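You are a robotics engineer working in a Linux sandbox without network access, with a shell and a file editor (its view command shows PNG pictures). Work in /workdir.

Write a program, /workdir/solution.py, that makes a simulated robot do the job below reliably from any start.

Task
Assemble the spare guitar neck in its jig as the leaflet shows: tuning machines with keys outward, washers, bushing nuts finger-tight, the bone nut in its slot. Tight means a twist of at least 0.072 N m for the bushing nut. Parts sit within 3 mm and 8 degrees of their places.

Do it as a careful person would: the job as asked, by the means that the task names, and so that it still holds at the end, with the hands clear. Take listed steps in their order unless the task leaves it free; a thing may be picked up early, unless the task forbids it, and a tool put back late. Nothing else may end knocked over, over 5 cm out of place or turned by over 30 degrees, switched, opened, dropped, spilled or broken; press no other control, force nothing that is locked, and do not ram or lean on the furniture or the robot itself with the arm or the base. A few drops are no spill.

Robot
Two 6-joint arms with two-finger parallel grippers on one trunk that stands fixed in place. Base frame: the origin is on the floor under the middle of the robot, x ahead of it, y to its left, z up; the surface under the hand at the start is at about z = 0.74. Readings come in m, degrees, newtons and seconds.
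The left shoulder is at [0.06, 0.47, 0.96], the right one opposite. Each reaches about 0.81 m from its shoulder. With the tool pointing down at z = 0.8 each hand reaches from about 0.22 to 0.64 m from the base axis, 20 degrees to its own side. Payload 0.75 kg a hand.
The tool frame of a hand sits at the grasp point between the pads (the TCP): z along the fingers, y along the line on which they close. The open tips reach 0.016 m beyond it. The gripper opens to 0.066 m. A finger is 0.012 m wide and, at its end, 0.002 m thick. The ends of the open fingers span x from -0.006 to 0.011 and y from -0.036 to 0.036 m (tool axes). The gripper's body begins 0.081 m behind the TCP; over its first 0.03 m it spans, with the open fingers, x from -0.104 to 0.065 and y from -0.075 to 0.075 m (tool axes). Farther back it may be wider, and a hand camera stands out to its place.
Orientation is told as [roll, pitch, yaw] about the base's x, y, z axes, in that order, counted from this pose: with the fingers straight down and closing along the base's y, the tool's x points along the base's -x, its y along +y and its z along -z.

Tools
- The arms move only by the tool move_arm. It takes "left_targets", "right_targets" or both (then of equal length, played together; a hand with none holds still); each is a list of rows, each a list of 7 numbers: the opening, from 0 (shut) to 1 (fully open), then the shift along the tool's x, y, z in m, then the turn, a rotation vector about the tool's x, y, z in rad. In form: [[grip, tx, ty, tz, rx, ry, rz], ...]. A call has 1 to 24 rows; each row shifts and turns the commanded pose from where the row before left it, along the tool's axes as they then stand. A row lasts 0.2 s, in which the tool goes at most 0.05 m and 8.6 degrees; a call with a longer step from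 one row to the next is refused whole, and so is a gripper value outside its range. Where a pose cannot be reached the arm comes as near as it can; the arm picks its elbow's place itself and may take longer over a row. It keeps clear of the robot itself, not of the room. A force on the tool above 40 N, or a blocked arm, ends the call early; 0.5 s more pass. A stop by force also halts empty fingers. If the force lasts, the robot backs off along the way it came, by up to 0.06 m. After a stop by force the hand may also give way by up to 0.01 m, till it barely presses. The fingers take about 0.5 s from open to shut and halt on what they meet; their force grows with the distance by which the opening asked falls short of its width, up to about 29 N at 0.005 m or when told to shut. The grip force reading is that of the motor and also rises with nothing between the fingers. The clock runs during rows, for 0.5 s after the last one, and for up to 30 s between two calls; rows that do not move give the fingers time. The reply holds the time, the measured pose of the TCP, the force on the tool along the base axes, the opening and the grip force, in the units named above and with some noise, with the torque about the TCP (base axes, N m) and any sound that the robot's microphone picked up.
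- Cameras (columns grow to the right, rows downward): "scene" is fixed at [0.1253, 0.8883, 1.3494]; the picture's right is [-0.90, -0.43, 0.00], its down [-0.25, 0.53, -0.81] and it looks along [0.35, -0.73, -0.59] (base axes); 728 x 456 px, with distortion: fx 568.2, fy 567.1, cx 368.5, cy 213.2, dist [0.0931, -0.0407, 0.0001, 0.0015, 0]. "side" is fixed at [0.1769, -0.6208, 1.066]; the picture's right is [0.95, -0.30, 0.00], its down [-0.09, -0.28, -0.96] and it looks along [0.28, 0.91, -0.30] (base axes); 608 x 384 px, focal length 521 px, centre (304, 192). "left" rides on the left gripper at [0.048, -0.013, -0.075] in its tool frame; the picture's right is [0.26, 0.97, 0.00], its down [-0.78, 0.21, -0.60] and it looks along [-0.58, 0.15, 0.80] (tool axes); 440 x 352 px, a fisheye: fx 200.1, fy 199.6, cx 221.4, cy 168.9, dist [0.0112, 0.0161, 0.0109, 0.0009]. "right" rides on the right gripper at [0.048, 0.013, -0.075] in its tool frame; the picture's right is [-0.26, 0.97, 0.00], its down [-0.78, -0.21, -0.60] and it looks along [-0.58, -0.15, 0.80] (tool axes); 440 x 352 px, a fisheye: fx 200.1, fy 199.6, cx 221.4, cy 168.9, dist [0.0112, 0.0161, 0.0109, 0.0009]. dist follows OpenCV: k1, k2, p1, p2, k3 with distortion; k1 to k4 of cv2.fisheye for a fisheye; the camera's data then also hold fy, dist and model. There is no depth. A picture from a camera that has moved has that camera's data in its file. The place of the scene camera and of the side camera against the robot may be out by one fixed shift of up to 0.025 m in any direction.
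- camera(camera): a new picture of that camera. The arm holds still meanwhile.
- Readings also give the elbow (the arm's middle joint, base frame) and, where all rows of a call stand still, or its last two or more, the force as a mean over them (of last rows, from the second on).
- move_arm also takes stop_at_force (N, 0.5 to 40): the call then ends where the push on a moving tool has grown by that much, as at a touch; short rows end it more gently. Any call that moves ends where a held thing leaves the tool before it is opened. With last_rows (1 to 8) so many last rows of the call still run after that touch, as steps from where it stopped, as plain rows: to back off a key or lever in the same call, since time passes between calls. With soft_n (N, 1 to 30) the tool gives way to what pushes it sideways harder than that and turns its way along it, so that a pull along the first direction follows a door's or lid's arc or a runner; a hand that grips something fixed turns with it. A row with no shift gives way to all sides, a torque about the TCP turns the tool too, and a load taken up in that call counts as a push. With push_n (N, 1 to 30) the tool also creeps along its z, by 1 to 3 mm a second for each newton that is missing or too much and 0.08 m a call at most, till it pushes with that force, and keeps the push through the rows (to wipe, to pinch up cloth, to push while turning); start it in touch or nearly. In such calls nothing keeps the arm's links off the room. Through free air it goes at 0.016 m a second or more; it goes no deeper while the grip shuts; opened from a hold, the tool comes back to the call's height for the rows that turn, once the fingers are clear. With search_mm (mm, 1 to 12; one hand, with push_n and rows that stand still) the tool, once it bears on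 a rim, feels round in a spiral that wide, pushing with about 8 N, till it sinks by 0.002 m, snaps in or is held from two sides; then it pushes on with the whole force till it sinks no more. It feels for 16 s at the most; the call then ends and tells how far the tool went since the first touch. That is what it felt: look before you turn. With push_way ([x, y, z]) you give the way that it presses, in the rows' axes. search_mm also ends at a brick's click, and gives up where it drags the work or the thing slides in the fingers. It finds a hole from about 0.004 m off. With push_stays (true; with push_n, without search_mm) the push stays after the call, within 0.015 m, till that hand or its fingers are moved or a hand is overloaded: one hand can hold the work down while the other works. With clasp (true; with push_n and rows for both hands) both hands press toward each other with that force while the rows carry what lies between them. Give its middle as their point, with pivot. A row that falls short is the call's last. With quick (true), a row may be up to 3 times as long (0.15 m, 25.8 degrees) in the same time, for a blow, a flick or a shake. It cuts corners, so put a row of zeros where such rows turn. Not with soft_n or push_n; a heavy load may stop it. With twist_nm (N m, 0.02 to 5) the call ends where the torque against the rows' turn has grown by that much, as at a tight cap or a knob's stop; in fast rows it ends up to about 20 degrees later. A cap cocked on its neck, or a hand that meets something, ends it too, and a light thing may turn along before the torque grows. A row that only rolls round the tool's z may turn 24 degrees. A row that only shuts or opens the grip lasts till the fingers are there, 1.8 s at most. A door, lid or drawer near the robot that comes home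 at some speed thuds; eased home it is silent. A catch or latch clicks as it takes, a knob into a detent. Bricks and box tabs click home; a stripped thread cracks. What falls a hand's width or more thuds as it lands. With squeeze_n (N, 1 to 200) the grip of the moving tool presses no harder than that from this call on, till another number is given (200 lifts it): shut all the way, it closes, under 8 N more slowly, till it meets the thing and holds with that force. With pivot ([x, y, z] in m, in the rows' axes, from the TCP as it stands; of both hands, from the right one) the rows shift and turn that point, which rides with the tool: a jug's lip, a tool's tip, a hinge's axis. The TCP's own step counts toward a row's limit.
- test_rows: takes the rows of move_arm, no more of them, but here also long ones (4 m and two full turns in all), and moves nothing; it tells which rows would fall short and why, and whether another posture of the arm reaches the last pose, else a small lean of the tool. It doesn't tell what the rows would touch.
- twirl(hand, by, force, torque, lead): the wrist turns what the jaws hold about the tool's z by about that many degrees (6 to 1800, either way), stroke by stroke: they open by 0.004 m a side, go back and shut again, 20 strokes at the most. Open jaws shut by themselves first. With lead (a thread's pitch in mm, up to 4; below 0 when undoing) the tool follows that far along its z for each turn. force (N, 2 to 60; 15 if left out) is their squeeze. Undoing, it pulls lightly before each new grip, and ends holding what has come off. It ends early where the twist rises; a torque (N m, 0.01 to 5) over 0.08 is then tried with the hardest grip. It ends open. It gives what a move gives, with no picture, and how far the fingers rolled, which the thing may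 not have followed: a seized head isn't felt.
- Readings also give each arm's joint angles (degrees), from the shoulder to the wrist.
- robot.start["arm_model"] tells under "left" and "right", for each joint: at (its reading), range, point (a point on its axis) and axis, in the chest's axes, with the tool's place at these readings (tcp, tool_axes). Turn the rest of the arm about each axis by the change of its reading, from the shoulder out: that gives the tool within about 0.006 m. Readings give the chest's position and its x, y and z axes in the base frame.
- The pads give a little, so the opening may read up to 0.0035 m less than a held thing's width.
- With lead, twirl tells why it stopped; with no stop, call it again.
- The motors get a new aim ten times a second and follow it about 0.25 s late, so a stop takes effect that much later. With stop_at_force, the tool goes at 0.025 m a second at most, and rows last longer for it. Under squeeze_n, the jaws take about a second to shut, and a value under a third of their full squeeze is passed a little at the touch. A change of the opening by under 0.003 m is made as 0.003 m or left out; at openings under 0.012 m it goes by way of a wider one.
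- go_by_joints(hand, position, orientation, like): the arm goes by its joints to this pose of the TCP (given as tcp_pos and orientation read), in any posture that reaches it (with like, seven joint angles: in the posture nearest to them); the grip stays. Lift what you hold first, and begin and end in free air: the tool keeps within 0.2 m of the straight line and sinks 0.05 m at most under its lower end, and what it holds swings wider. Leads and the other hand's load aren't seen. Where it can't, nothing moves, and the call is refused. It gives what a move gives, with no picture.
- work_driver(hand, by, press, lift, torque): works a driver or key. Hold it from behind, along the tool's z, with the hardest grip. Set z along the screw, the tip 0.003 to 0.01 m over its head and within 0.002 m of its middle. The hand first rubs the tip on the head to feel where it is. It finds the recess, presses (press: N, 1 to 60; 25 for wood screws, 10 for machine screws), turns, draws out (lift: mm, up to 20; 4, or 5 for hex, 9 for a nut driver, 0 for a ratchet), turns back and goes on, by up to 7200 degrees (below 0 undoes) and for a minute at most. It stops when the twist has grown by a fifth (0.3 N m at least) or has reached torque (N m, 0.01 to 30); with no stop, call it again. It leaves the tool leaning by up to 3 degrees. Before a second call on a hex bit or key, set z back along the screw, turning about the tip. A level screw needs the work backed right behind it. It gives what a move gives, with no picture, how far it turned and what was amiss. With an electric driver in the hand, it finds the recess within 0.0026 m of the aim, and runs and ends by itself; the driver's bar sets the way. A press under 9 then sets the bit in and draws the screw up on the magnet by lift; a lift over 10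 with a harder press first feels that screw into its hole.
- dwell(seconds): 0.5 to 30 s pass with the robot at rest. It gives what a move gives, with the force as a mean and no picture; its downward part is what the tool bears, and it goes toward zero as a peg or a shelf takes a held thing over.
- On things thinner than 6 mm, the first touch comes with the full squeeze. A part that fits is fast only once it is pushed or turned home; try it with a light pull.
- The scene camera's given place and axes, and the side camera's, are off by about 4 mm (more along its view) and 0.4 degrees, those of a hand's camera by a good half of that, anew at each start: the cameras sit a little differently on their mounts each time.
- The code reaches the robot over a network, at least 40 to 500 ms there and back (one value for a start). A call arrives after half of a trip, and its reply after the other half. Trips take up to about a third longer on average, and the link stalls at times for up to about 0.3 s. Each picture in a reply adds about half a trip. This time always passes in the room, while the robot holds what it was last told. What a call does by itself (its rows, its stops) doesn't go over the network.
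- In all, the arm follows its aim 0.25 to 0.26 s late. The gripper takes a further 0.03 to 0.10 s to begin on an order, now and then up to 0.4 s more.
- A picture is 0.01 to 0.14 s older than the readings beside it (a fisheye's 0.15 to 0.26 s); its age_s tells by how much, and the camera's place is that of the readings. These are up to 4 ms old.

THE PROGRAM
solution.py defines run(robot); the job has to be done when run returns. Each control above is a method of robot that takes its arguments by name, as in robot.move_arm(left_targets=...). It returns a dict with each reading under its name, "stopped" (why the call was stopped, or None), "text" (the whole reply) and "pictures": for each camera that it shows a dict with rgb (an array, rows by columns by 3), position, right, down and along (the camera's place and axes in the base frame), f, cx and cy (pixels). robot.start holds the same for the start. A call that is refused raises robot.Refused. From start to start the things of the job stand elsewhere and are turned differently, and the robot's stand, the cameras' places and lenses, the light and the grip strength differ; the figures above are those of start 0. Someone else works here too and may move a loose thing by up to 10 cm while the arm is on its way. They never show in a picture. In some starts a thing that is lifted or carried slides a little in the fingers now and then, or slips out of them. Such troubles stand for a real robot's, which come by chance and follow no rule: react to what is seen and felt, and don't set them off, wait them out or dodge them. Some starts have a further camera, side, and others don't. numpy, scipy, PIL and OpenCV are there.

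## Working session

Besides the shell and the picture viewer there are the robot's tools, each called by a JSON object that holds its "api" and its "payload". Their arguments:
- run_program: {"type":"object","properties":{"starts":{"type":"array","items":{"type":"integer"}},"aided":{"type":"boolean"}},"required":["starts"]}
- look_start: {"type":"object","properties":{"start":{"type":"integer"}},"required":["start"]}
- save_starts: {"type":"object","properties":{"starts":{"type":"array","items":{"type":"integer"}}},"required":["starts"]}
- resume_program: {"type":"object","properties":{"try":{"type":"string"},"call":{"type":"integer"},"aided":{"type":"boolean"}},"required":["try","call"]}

Start 0 reads:
clock: 0.0
left_tcp_pos: [0.3515, 0.2265, 1.0642]
left_orientation: [0.7, 0.9, -0.2]
left_ft_force: [-0.1, -0.4, 0.8]
left_wrist_torque: [0.01, 0.01, -0.01]
left_gripper_width: 0.0659
left_gripper_force: 0.0
left_joint angles: [39.8, 4.8, 0.0, 83.3, 0.0, 93.1, 39.6]
left_elbow: [0.1251, 0.416, 1.2541]
right_tcp_pos: [0.3494, -0.0346, 0.9923]
right_orientation: [-1.2, 0.8, 0.4]
right_ft_force: [0.3, -0.3, -0.3]
right_wrist_torque: [-0.01, 0.02, -0.01]
right_gripper_width: 0.0659
right_gripper_force: 0.0
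right_joint angles: [56.4, 37.3, 0.0, 47.0, 0.1, 97.1, 55.9]
right_elbow: [0.187, -0.2788, 1.162]
chest position: [-0.0001, 0.0002, 0.96]
chest axes: [[1.0, 0.0, 0.0], [0.0, 1.0, 0.0], [0.0, 0.0, 1.0]]
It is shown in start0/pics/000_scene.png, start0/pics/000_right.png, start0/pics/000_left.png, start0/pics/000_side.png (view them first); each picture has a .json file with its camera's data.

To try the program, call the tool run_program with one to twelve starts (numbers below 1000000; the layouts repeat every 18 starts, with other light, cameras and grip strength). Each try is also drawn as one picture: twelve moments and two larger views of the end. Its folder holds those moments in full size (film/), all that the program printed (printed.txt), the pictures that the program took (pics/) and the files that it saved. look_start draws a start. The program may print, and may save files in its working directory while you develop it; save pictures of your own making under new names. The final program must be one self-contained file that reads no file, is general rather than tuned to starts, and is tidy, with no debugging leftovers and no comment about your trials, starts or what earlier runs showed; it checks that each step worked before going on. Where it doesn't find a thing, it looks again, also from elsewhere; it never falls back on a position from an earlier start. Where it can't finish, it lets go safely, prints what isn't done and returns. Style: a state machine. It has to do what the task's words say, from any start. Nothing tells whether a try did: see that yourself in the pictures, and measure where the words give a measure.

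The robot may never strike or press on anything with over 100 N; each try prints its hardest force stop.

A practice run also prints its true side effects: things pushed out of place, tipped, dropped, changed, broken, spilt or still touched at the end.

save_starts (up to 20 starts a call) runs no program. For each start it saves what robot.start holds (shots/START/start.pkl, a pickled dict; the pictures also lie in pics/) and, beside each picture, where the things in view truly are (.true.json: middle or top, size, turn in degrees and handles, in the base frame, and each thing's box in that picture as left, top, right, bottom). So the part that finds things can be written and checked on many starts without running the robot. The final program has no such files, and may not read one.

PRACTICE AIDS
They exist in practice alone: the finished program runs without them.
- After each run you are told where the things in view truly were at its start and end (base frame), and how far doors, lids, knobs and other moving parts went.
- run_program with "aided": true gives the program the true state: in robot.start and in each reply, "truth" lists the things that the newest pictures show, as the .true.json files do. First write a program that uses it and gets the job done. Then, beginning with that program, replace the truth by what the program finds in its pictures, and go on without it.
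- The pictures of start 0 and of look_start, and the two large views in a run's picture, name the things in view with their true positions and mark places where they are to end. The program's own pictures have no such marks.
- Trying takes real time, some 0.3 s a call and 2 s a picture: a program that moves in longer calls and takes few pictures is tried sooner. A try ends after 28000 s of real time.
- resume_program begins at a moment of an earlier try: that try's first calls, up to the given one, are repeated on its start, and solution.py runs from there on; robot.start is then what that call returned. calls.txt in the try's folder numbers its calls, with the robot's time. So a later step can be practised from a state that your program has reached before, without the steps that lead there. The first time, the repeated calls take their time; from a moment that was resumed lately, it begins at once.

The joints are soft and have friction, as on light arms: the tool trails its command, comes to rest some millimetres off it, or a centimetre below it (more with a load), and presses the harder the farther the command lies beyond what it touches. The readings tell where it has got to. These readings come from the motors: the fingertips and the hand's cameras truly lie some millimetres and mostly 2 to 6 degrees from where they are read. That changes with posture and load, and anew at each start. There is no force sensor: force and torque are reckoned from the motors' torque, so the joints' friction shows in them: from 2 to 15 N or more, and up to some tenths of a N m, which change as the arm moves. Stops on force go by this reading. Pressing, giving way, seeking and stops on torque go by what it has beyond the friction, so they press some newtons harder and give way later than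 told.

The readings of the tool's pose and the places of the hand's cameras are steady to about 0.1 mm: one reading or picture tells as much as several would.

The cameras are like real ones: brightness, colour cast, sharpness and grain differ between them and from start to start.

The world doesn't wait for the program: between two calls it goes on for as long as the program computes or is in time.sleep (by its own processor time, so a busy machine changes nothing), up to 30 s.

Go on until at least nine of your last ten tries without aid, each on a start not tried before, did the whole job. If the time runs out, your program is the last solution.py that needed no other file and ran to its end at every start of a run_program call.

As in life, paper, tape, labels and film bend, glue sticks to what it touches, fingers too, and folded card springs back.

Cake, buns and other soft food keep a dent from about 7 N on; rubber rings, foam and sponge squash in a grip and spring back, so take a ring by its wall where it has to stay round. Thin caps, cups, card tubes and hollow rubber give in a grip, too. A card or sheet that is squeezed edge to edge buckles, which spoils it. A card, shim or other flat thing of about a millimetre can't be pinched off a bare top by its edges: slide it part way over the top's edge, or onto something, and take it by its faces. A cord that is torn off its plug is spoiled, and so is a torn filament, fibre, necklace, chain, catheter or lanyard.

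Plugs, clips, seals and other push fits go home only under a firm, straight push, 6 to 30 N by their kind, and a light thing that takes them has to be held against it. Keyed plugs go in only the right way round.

```bash
cd /workdir; ls -laR . | head -60; cat start0/pics/*.json; nproc; free -g; python3 -c "import cv2, scipy, numpy; print(cv2.__version__, scipy.__version__, numpy.__version__)"
```

```text
.:
total 16
drwxr-xr-x  4 agent agent 4096 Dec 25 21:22 .
drwxr-xr-x 22 root  root  4096 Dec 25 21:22 ..
drwxr-xr-x  2 agent agent 4096 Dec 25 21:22 pics
drwxr-xr-x  3 agent agent 4096 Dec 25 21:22 start0

./pics:
total 8
drwxr-xr-x 2 agent agent 4096 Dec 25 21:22 .
drwxr-xr-x 4 agent agent 4096 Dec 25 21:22 ..

./start0:
total 12
drwxr-xr-x 3 agent agent 4096 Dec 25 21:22 .
drwxr-xr-x 4 agent agent 4096 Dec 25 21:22 ..
drwxr-xr-x 2 agent agent 4096 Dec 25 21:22 pics

./start0/pics:
total 1320
drwxr-xr-x 2 agent agent   4096 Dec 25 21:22 .
drwxr-xr-x 3 agent agent   4096 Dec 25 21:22 ..
-rw-r--r-- 1 agent agent    271 Jan  1  1970 000_left.json
-rw-r--r-- 1 agent agent 268667 Jan  1  1970 000_left.png
-rw-r--r-- 1 agent agent    274 Jan  1  1970 000_right.json
-rw-r--r-- 1 agent agent 255858 Jan  1  1970 000_right.png
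-rw-r--r-- 1 agent agent    277 Jan  1  1970 000_scene.json
-rw-r--r-- 1 agent agent 420202 Jan  1  1970 000_scene.png
-rw-r--r-- 1 agent agent    195 Jan  1  1970 000_side.json
-rw-r--r-- 1 agent agent 375371 Jan  1  1970 000_side.png
{"position": [0.3051, 0.2124, 1.139], "right": [-0.2544, 0.9669, 0.0178], "down": [0.7858, 0.196, 0.5866], "along": [0.5637, 0.1631, -0.8097], "f": 200.1, "cx": 221.4, "cy": 168.9, "fy": 199.6, "dist": [0.0112, 0.0161, 0.0109, 0.0009], "model": "fisheye", "age_s": 0.226}{"position": [0.3031, -0.0209, 1.0665], "right": [0.2468, 0.9688, -0.0233], "down": [0.7866, -0.1863, 0.5888], "along": [0.566, -0.1637, -0.808], "f": 200.1, "cx": 221.4, "cy": 168.9, "fy": 199.6, "dist": [0.0112, 0.0161, 0.0109, 0.0009], "model": "fisheye", "age_s": 0.207}{"position": [0.1253, 0.8883, 1.3494], "right": [-0.9006, -0.4347, 0.0], "down": [-0.2547, 0.5275, -0.8105], "along": [0.3523, -0.7299, -0.5858], "f": 568.2, "cx": 368.5, "cy": 213.2, "fy": 567.1, "dist": [0.0931, -0.0407, 0.0001, 0.0015, 0], "model": "radial", "age_s": 0.123}{"position": [0.1769, -0.6208, 1.066], "right": [0.9548, -0.2974, 0.0], "down": [-0.0882, -0.283, -0.9551], "along": [0.284, 0.9118, -0.2964], "f": 521.2, "cx": 304.0, "cy": 192.0, "age_s": 0.11}2
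               total        used        free      shared  buff/cache   available
Mem:               3           0           3           0           0           3
Swap:              0           0           0
4.12.0 1.16.1 2.3.5
```

View /workdir/start0/pics/000_scene.png

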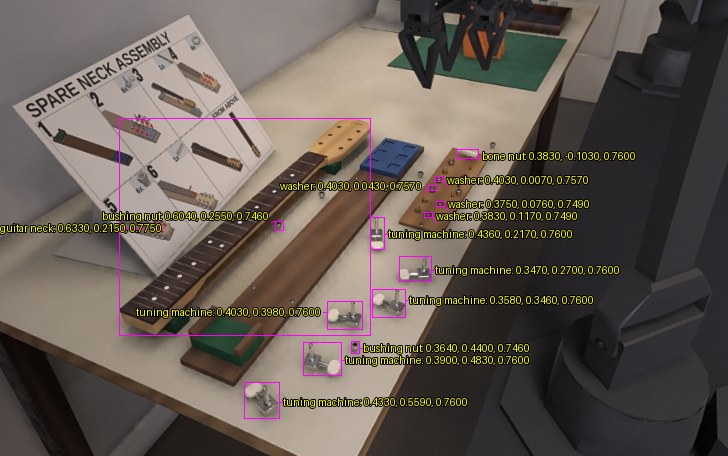

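View /workdir/start0/pics/000_right.png

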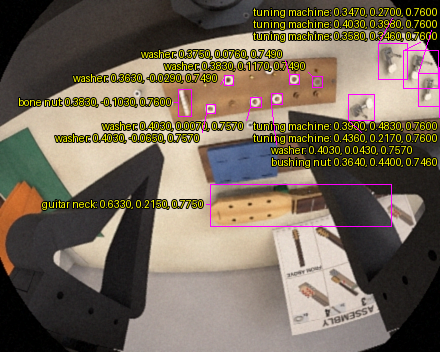

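View /workdir/start0/pics/000_left.png

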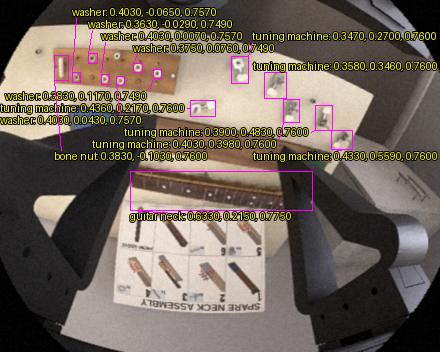

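View /workdir/start0/pics/000_side.png

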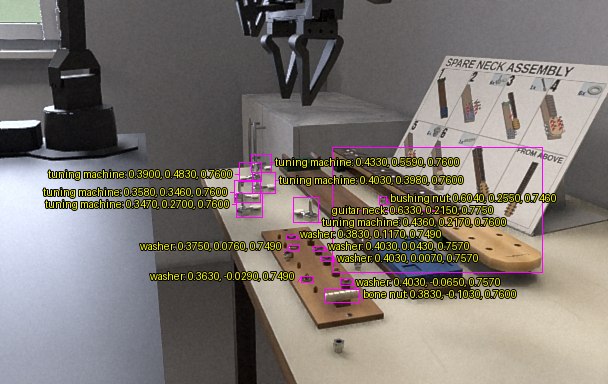

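{"api": "save_starts", "payload": {"starts": [0,1,2,3,4,5,6,7,8,9,10,11,12,13,14,15,16,17]}}

```text
shots/0: start.pkl, pics/000_scene.true.json, pics/000_right.true.json, pics/000_left.true.json, pics/000_side.true.json
shots/1: start.pkl, pics/000_scene.true.json, pics/000_right.true.json, pics/000_left.true.json, pics/000_side.true.json
shots/2: start.pkl, pics/000_scene.true.json, pics/000_right.true.json, pics/000_left.true.json, pics/000_side.true.json
shots/3: start.pkl, pics/000_scene.true.json, pics/000_right.true.json, pics/000_left.true.json, pics/000_side.true.json
shots/4: start.pkl, pics/000_scene.true.json, pics/000_right.true.json, pics/000_left.true.json, pics/000_side.true.json
shots/5: start.pkl, pics/000_scene.true.json, pics/000_right.true.json, pics/000_left.true.json, pics/000_side.true.json
shots/6: start.pkl, pics/000_scene.true.json, pics/000_right.true.json, pics/000_left.true.json, pics/000_side.true.json
shots/7: start.pkl, pics/000_scene.true.json, pics/000_right.true.json, pics/000_left.true.json, pics/000_side.true.json
shots/8: start.pkl, pics/000_scene.true.json, pics/000_right.true.json, pics/000_left.true.json, pics/000_side.true.json
shots/9: start.pkl, pics/000_scene.true.json, pics/000_right.true.json, pics/000_left.true.json, pics/000_side.true.json
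shots/10: start.pkl, pics/000_scene.true.json, pics/000_right.true.json, pics/000_left.true.json, pics/000_side.true.json
shots/11: start.pkl, pics/000_scene.true.json, pics/000_right.true.json, pics/000_left.true.json, pics/000_side.true.json
shots/12: start.pkl, pics/000_scene.true.json, pics/000_right.true.json, pics/000_left.true.json, pics/000_side.true.json
shots/13: start.pkl, pics/000_scene.true.json, pics/000_right.true.json, pics/000_left.true.json, pics/000_side.true.json
shots/14: start.pkl, pics/000_scene.true.json, pics/000_right.true.json, pics/000_left.true.json, pics/000_side.true.json
shots/15: start.pkl, pics/000_scene.true.json, pics/000_right.true.json, pics/000_left.true.json, pics/000_side.true.json
shots/16: start.pkl, pics/000_scene.true.json, pics/000_right.true.json, pics/000_left.true.json, pics/000_side.true.json
shots/17: start.pkl, pics/000_scene.true.json, pics/000_right.true.json, pics/000_left.true.json, pics/000_side.true.json
```

```bash
cd /workdir; ls shots/0 shots/0/pics; cat shots/0/pics/000_scene.true.json; echo; python3 -c "
import pickle
d=pickle.load(open('shots/0/start.pkl','rb'))
for k,v in d.items():
    if k=='pictures':
        for c,p in v.items(): print(c,{a:(b if a!='rgb' else b.shape) for a,b in p.items()})
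    else: print(k,':',v)
"
```

```text
shots/0:
pics
start.pkl

shots/0/pics:
000_left.json
000_left.png
000_left.true.json
000_right.json
000_right.png
000_right.true.json
000_scene.json
000_scene.png
000_scene.true.json
000_side.json
000_side.png
000_side.true.json
{"time_s": 0.0, "things": [{"name": "guitar neck", "centre": [0.633, 0.215, 0.775], "size": [0.661, 0.078, 0.025], "yaw": -90.0, "tilt": 0, "foot_top_z": [0.762, 0.787], "box": [119, 118, 370, 335]}, {"name": "tuning machine", "centre": [0.39, 0.483, 0.76], "size": [0.022, 0.048, 0.041], "yaw": 97.0, "tilt": 0, "foot_top_z": [0.74, 0.781], "box": [303, 342, 341, 375]}, {"name": "washer", "centre": [0.383, 0.117, 0.749], "size": [0.016, 0.016, 0.002], "yaw": -96.0, "tilt": 0, "foot_top_z": [0.748, 0.75], "box": [424, 212, 432, 217]}, {"name": "tuning machine", "centre": [0.358, 0.346, 0.76], "size": [0.022, 0.048, 0.041], "yaw": -98.0, "tilt": 0, "foot_top_z": [0.74, 0.781], "box": [372, 289, 405, 317]}, {"name": "washer", "centre": [0.375, 0.076, 0.749], "size": [0.016, 0.016, 0.002], "yaw": -71.0, "tilt": 0, "foot_top_z": [0.748, 0.75], "box": [436, 201, 444, 206]}, {"name": "tuning machine", "centre": [0.436, 0.217, 0.76], "size": [0.022, 0.048, 0.041], "yaw": 27.0, "tilt": 0, "foot_top_z": [0.74, 0.781], "box": [370, 217, 384, 249]}, {"name": "washer", "centre": [0.403, 0.043, 0.757], "size": [0.016, 0.016, 0.002], "yaw": -90.0, "tilt": 0, "foot_top_z": [0.756, 0.758], "box": [428, 185, 437, 190]}, {"name": "tuning machine", "centre": [0.403, 0.398, 0.76], "size": [0.022, 0.048, 0.041], "yaw": -80.0, "tilt": 0, "foot_top_z": [0.74, 0.781], "box": [327, 301, 362, 329]}, {"name": "washer", "centre": [0.403, 0.007, 0.757], "size": [0.016, 0.016, 0.002], "yaw": -90.0, "tilt": 0, "foot_top_z": [0.756, 0.758],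 "box": [435, 176, 443, 181]}, {"name": "tuning machine", "centre": [0.433, 0.559, 0.76], "size": [0.022, 0.048, 0.041], "yaw": -110.0, "tilt": 0, "foot_top_z": [0.74, 0.781], "box": [244, 382, 279, 418]}, {"name": "washer", "centre": [0.363, -0.029, 0.749], "size": [0.016, 0.016, 0.002], "yaw": -91.0, "tilt": 0, "foot_top_z": [0.748, 0.75]}, {"name": "tuning machine", "centre": [0.347, 0.27, 0.76], "size": [0.022, 0.048, 0.041], "yaw": -62.0, "tilt": 0, "foot_top_z": [0.74, 0.781], "box": [399, 256, 431, 281]}, {"name": "washer", "centre": [0.403, -0.065, 0.757], "size": [0.016, 0.016, 0.002], "yaw": -90.0, "tilt": 0, "foot_top_z": [0.756, 0.758]}, {"name": "bone nut", "centre": [0.383, -0.103, 0.76], "size": [0.005, 0.042, 0.01], "yaw": -90.0, "tilt": 0, "foot_top_z": [0.755, 0.764], "box": [456, 149, 478, 158]}, {"name": "bushing nut", "centre": [0.364, 0.44, 0.746], "size": [0.013, 0.011, 0.012], "yaw": 124.0, "tilt": 0, "foot_top_z": [0.74, 0.752], "box": [351, 341, 359, 353]}, {"name": "bushing nut", "centre": [0.604, 0.255, 0.746], "size": [0.013, 0.011, 0.012], "yaw": -33.0, "tilt": 0, "foot_top_z": [0.74, 0.752], "box": [275, 221, 283, 230]}]}
stopped : None
text : clock: 0.0
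left_tcp_pos: [0.3515, 0.2265, 1.0642]
left_orientation: [0.7, 0.9, -0.2]
left_ft_force: [-0.1, -0.4, 0.8]
left_wrist_torque: [0.01, 0.01, -0.01]
left_gripper_width: 0.0659
left_gripper_force: 0.0
left_joint angles: [39.8, 4.8, 0.0, 83.3, 0.0, 93.1, 39.6]
left_elbow: [0.1251, 0.416, 1.2541]
right_tcp_pos: [0.3494, -0.0346, 0.9923]
right_orientation: [-1.2, 0.8, 0.4]
right_ft_force: [0.3, -0.3, -0.3]
right_wrist_torque: [-0.01, 0.02, -0.01]
right_gripper_width: 0.0659
right_gripper_force: 0.0
right_joint angles: [56.4, 37.3, 0.0, 47.0, 0.1, 97.1, 55.9]
right_elbow: [0.187, -0.2788, 1.162]
chest position: [-0.0001, 0.0002, 0.96]
chest axes: [[1.0, 0.0, 0.0], [0.0, 1.0, 0.0], [0.0, 0.0, 1.0]]
clock : 0.0
left_tcp_pos : [0.3515, 0.2265, 1.0642]
left_orientation : [0.7, 0.9, -0.2]
left_ft_force : [-0.1, -0.4, 0.8]
left_wrist_torque : [0.01, 0.01, -0.01]
left_gripper_width : 0.0659
left_gripper_force : 0.0
left_joint angles : [39.8, 4.8, 0.0, 83.3, 0.0, 93.1, 39.6]
left_elbow : [0.1251, 0.416, 1.2541]
right_tcp_pos : [0.3494, -0.0346, 0.9923]
right_orientation : [-1.2, 0.8, 0.4]
right_ft_force : [0.3, -0.3, -0.3]
right_wrist_torque : [-0.01, 0.02, -0.01]
right_gripper_width : 0.0659
right_gripper_force : 0.0
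right_joint angles : [56.4, 37.3, 0.0, 47.0, 0.1, 97.1, 55.9]
right_elbow : [0.187, -0.2788, 1.162]
chest position : [-0.0001, 0.0002, 0.96]
chest axes : [[1.0, 0.0, 0.0], [0.0, 1.0, 0.0], [0.0, 0.0, 1.0]]
scene {'position': array([0.1253, 0.8883, 1.3494]), 'right': array([-0.9006, -0.4347,  0.    ]), 'down': array([-0.2547,  0.5275, -0.8105]), 'along': array([ 0.3523, -0.7299, -0.5858]), 'f': 568.2, 'cx': 368.5, 'cy': 213.2, 'fy': 567.1, 'dist': array([ 0.0931, -0.0407,  0.0001,  0.0015,  0.    ]), 'model': 'radial', 'age_s': 0.123, 'rgb': (456, 728, 3)}
right {'position': array([ 0.3031, -0.0209,  1.0665]), 'right': array([ 0.2468,  0.9688, -0.0233]), 'down': array([ 0.7866, -0.1863,  0.5888]), 'along': array([ 0.566 , -0.1637, -0.808 ]), 'f': 200.1, 'cx': 221.4, 'cy': 168.9, 'fy': 199.6, 'dist': array([0.0112, 0.0161, 0.0109, 0.0009]), 'model': 'fisheye', 'age_s': 0.207, 'rgb': (352, 440, 3)}
left {'position': array([0.3051, 0.2124, 1.139 ]), 'right': array([-0.2544,  0.9669,  0.0178]), 'down': array([0.7858, 0.196 , 0.5866]), 'along': array([ 0.5637,  0.1631, -0.8097]), 'f': 200.1, 'cx': 221.4, 'cy': 168.9, 'fy': 199.6, 'dist': array([0.0112, 0.0161, 0.0109, 0.0009]), 'model': 'fisheye', 'age_s': 0.226, 'rgb': (352, 440, 3)}
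side {'position': array([ 0.1769, -0.6208,  1.066 ]), 'right': array([ 0.9548, -0.2974,  0.    ]), 'down': array([-0.0882, -0.283 , -0.9551]), 'along': array([ 0.284 ,  0.9118, -0.2964]), 'f': 521.2, 'cx': 304.0, 'cy': 192.0, 'age_s': 0.11, 'rgb': (384, 608, 3)}
arm_model : {'left': {'at': [39.84, 4.77, 0.0, 83.35, 0.05, 93.08, 39.63], 'range': [[-175.0, 175.0], [-104.0, 70.0], [0.0, 0.0], [2.0, 178.0], [-175.0, 175.0], [-105.0, 126.0], [-175.0, 175.0]], 'point': [[0.06, 0.47, -0.048], [0.06, 0.47, 0.0], [0.06, 0.47, 0.0], [0.1247, 0.416, 0.294], [0.2782, 0.2879, 0.3006], [0.3549, 0.2239, 0.3039], [0.3532, 0.2252, 0.1992]], 'axis': [[0.0, 0.0, -1.0], [0.6407, 0.7678, 0.0], [0.0, 0.0, 0.0], [0.6407, 0.7678, 0.0], [-0.7674, 0.6403, -0.0329], [0.6407, 0.7678, -0.0008], [0.0165, -0.0127, 0.9998]], 'slides': [False, False, False, False, False, False, False], 'tcp': [0.3517, 0.2265, 0.1042], 'tool_axes': [[-0.9999, 0.0028, 0.0158], [0.003, 0.9999, 0.0127], [-0.0157, 0.0127, -0.9998]]}, 'right': {'at': [56.36, 37.33, 0.0, 47.02, 0.07, 97.13, 55.88], 'range': [[-175.0, 175.0], [-104.0, 70.0], [0.0, 0.0], [2.0, 178.0], [-175.0, 175.0], [-105.0, 126.0], [-175.0, 175.0]], 'point': [[0.06, -0.47, -0.0481], [0.06, -0.47, 0.0], [0.06, -0.47, 0.0], [0.187, -0.2791, 0.2024], [0.2973, -0.1134, 0.2221], [0.3524, -0.0306, 0.232], [0.3508, -0.0327, 0.1273]], 'axis': [[0.0, 0.0, 1.0], [-0.8326, 0.5539, 0.0], [0.0, 0.0, 0.0], [-0.8326, 0.5539, 0.0], [0.5512, 0.8285, 0.0985], [-0.8326, 0.5538, 0.0012], [-0.0153, -0.0208, -0.9997]], 'slides': [False, False, False, False, False, False, False], 'tcp': [0.3494, -0.0347, 0.0323], 'tool_axes': [[-0.9999, -0.0076, 0.0147], [-0.0079, 0.9998, -0.0207], [-0.0146, -0.0208, -0.9997]]}}
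```

```bash
cd /workdir; mkdir -p tmp; python3 -c "
import cv2
for c in ['scene','side','left','right']:
    im=cv2.imread(f'shots/0/pics/000_{c}.png')
    cv2.imwrite(f'tmp/{c}.png',cv2.resize(im,None,fx=2.5,fy=2.5,interpolation=cv2.INTER_CUBIC))
"
```

```text
(no output)
```

View /workdir/tmp/scene.png

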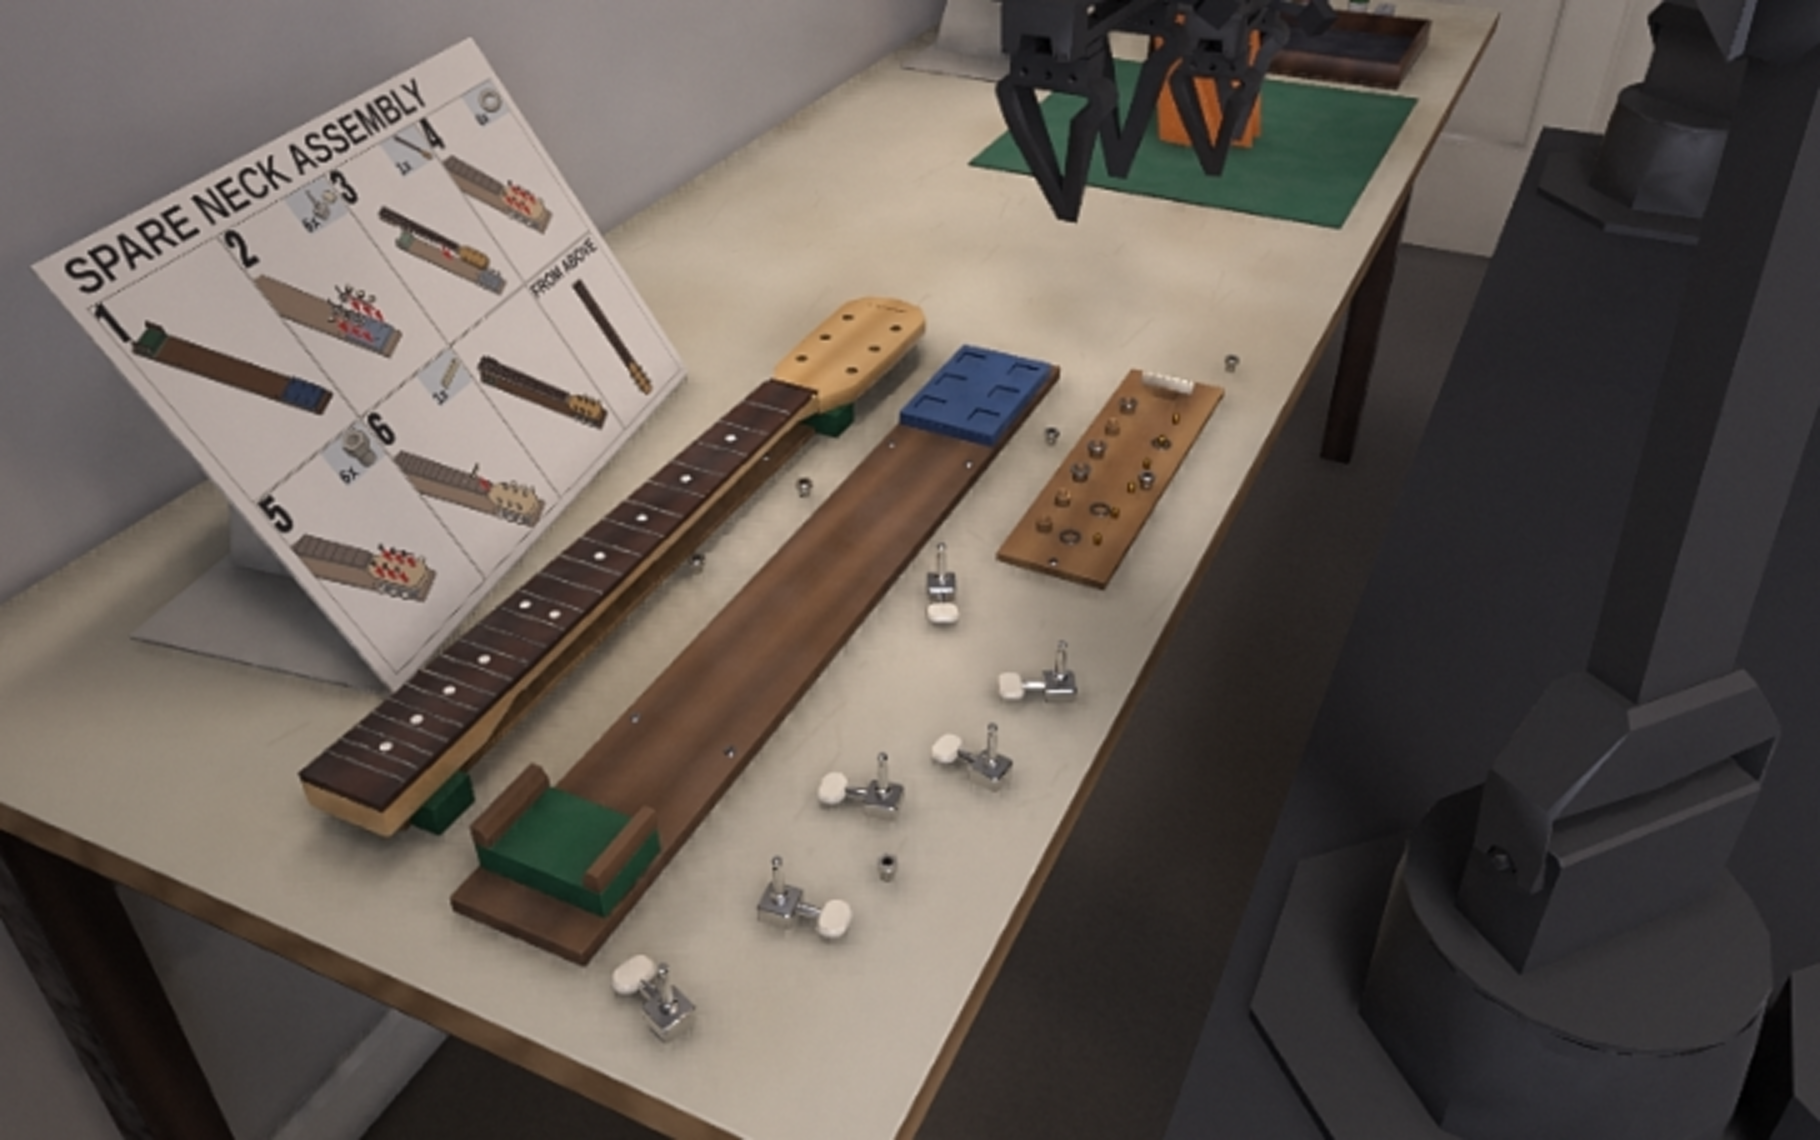

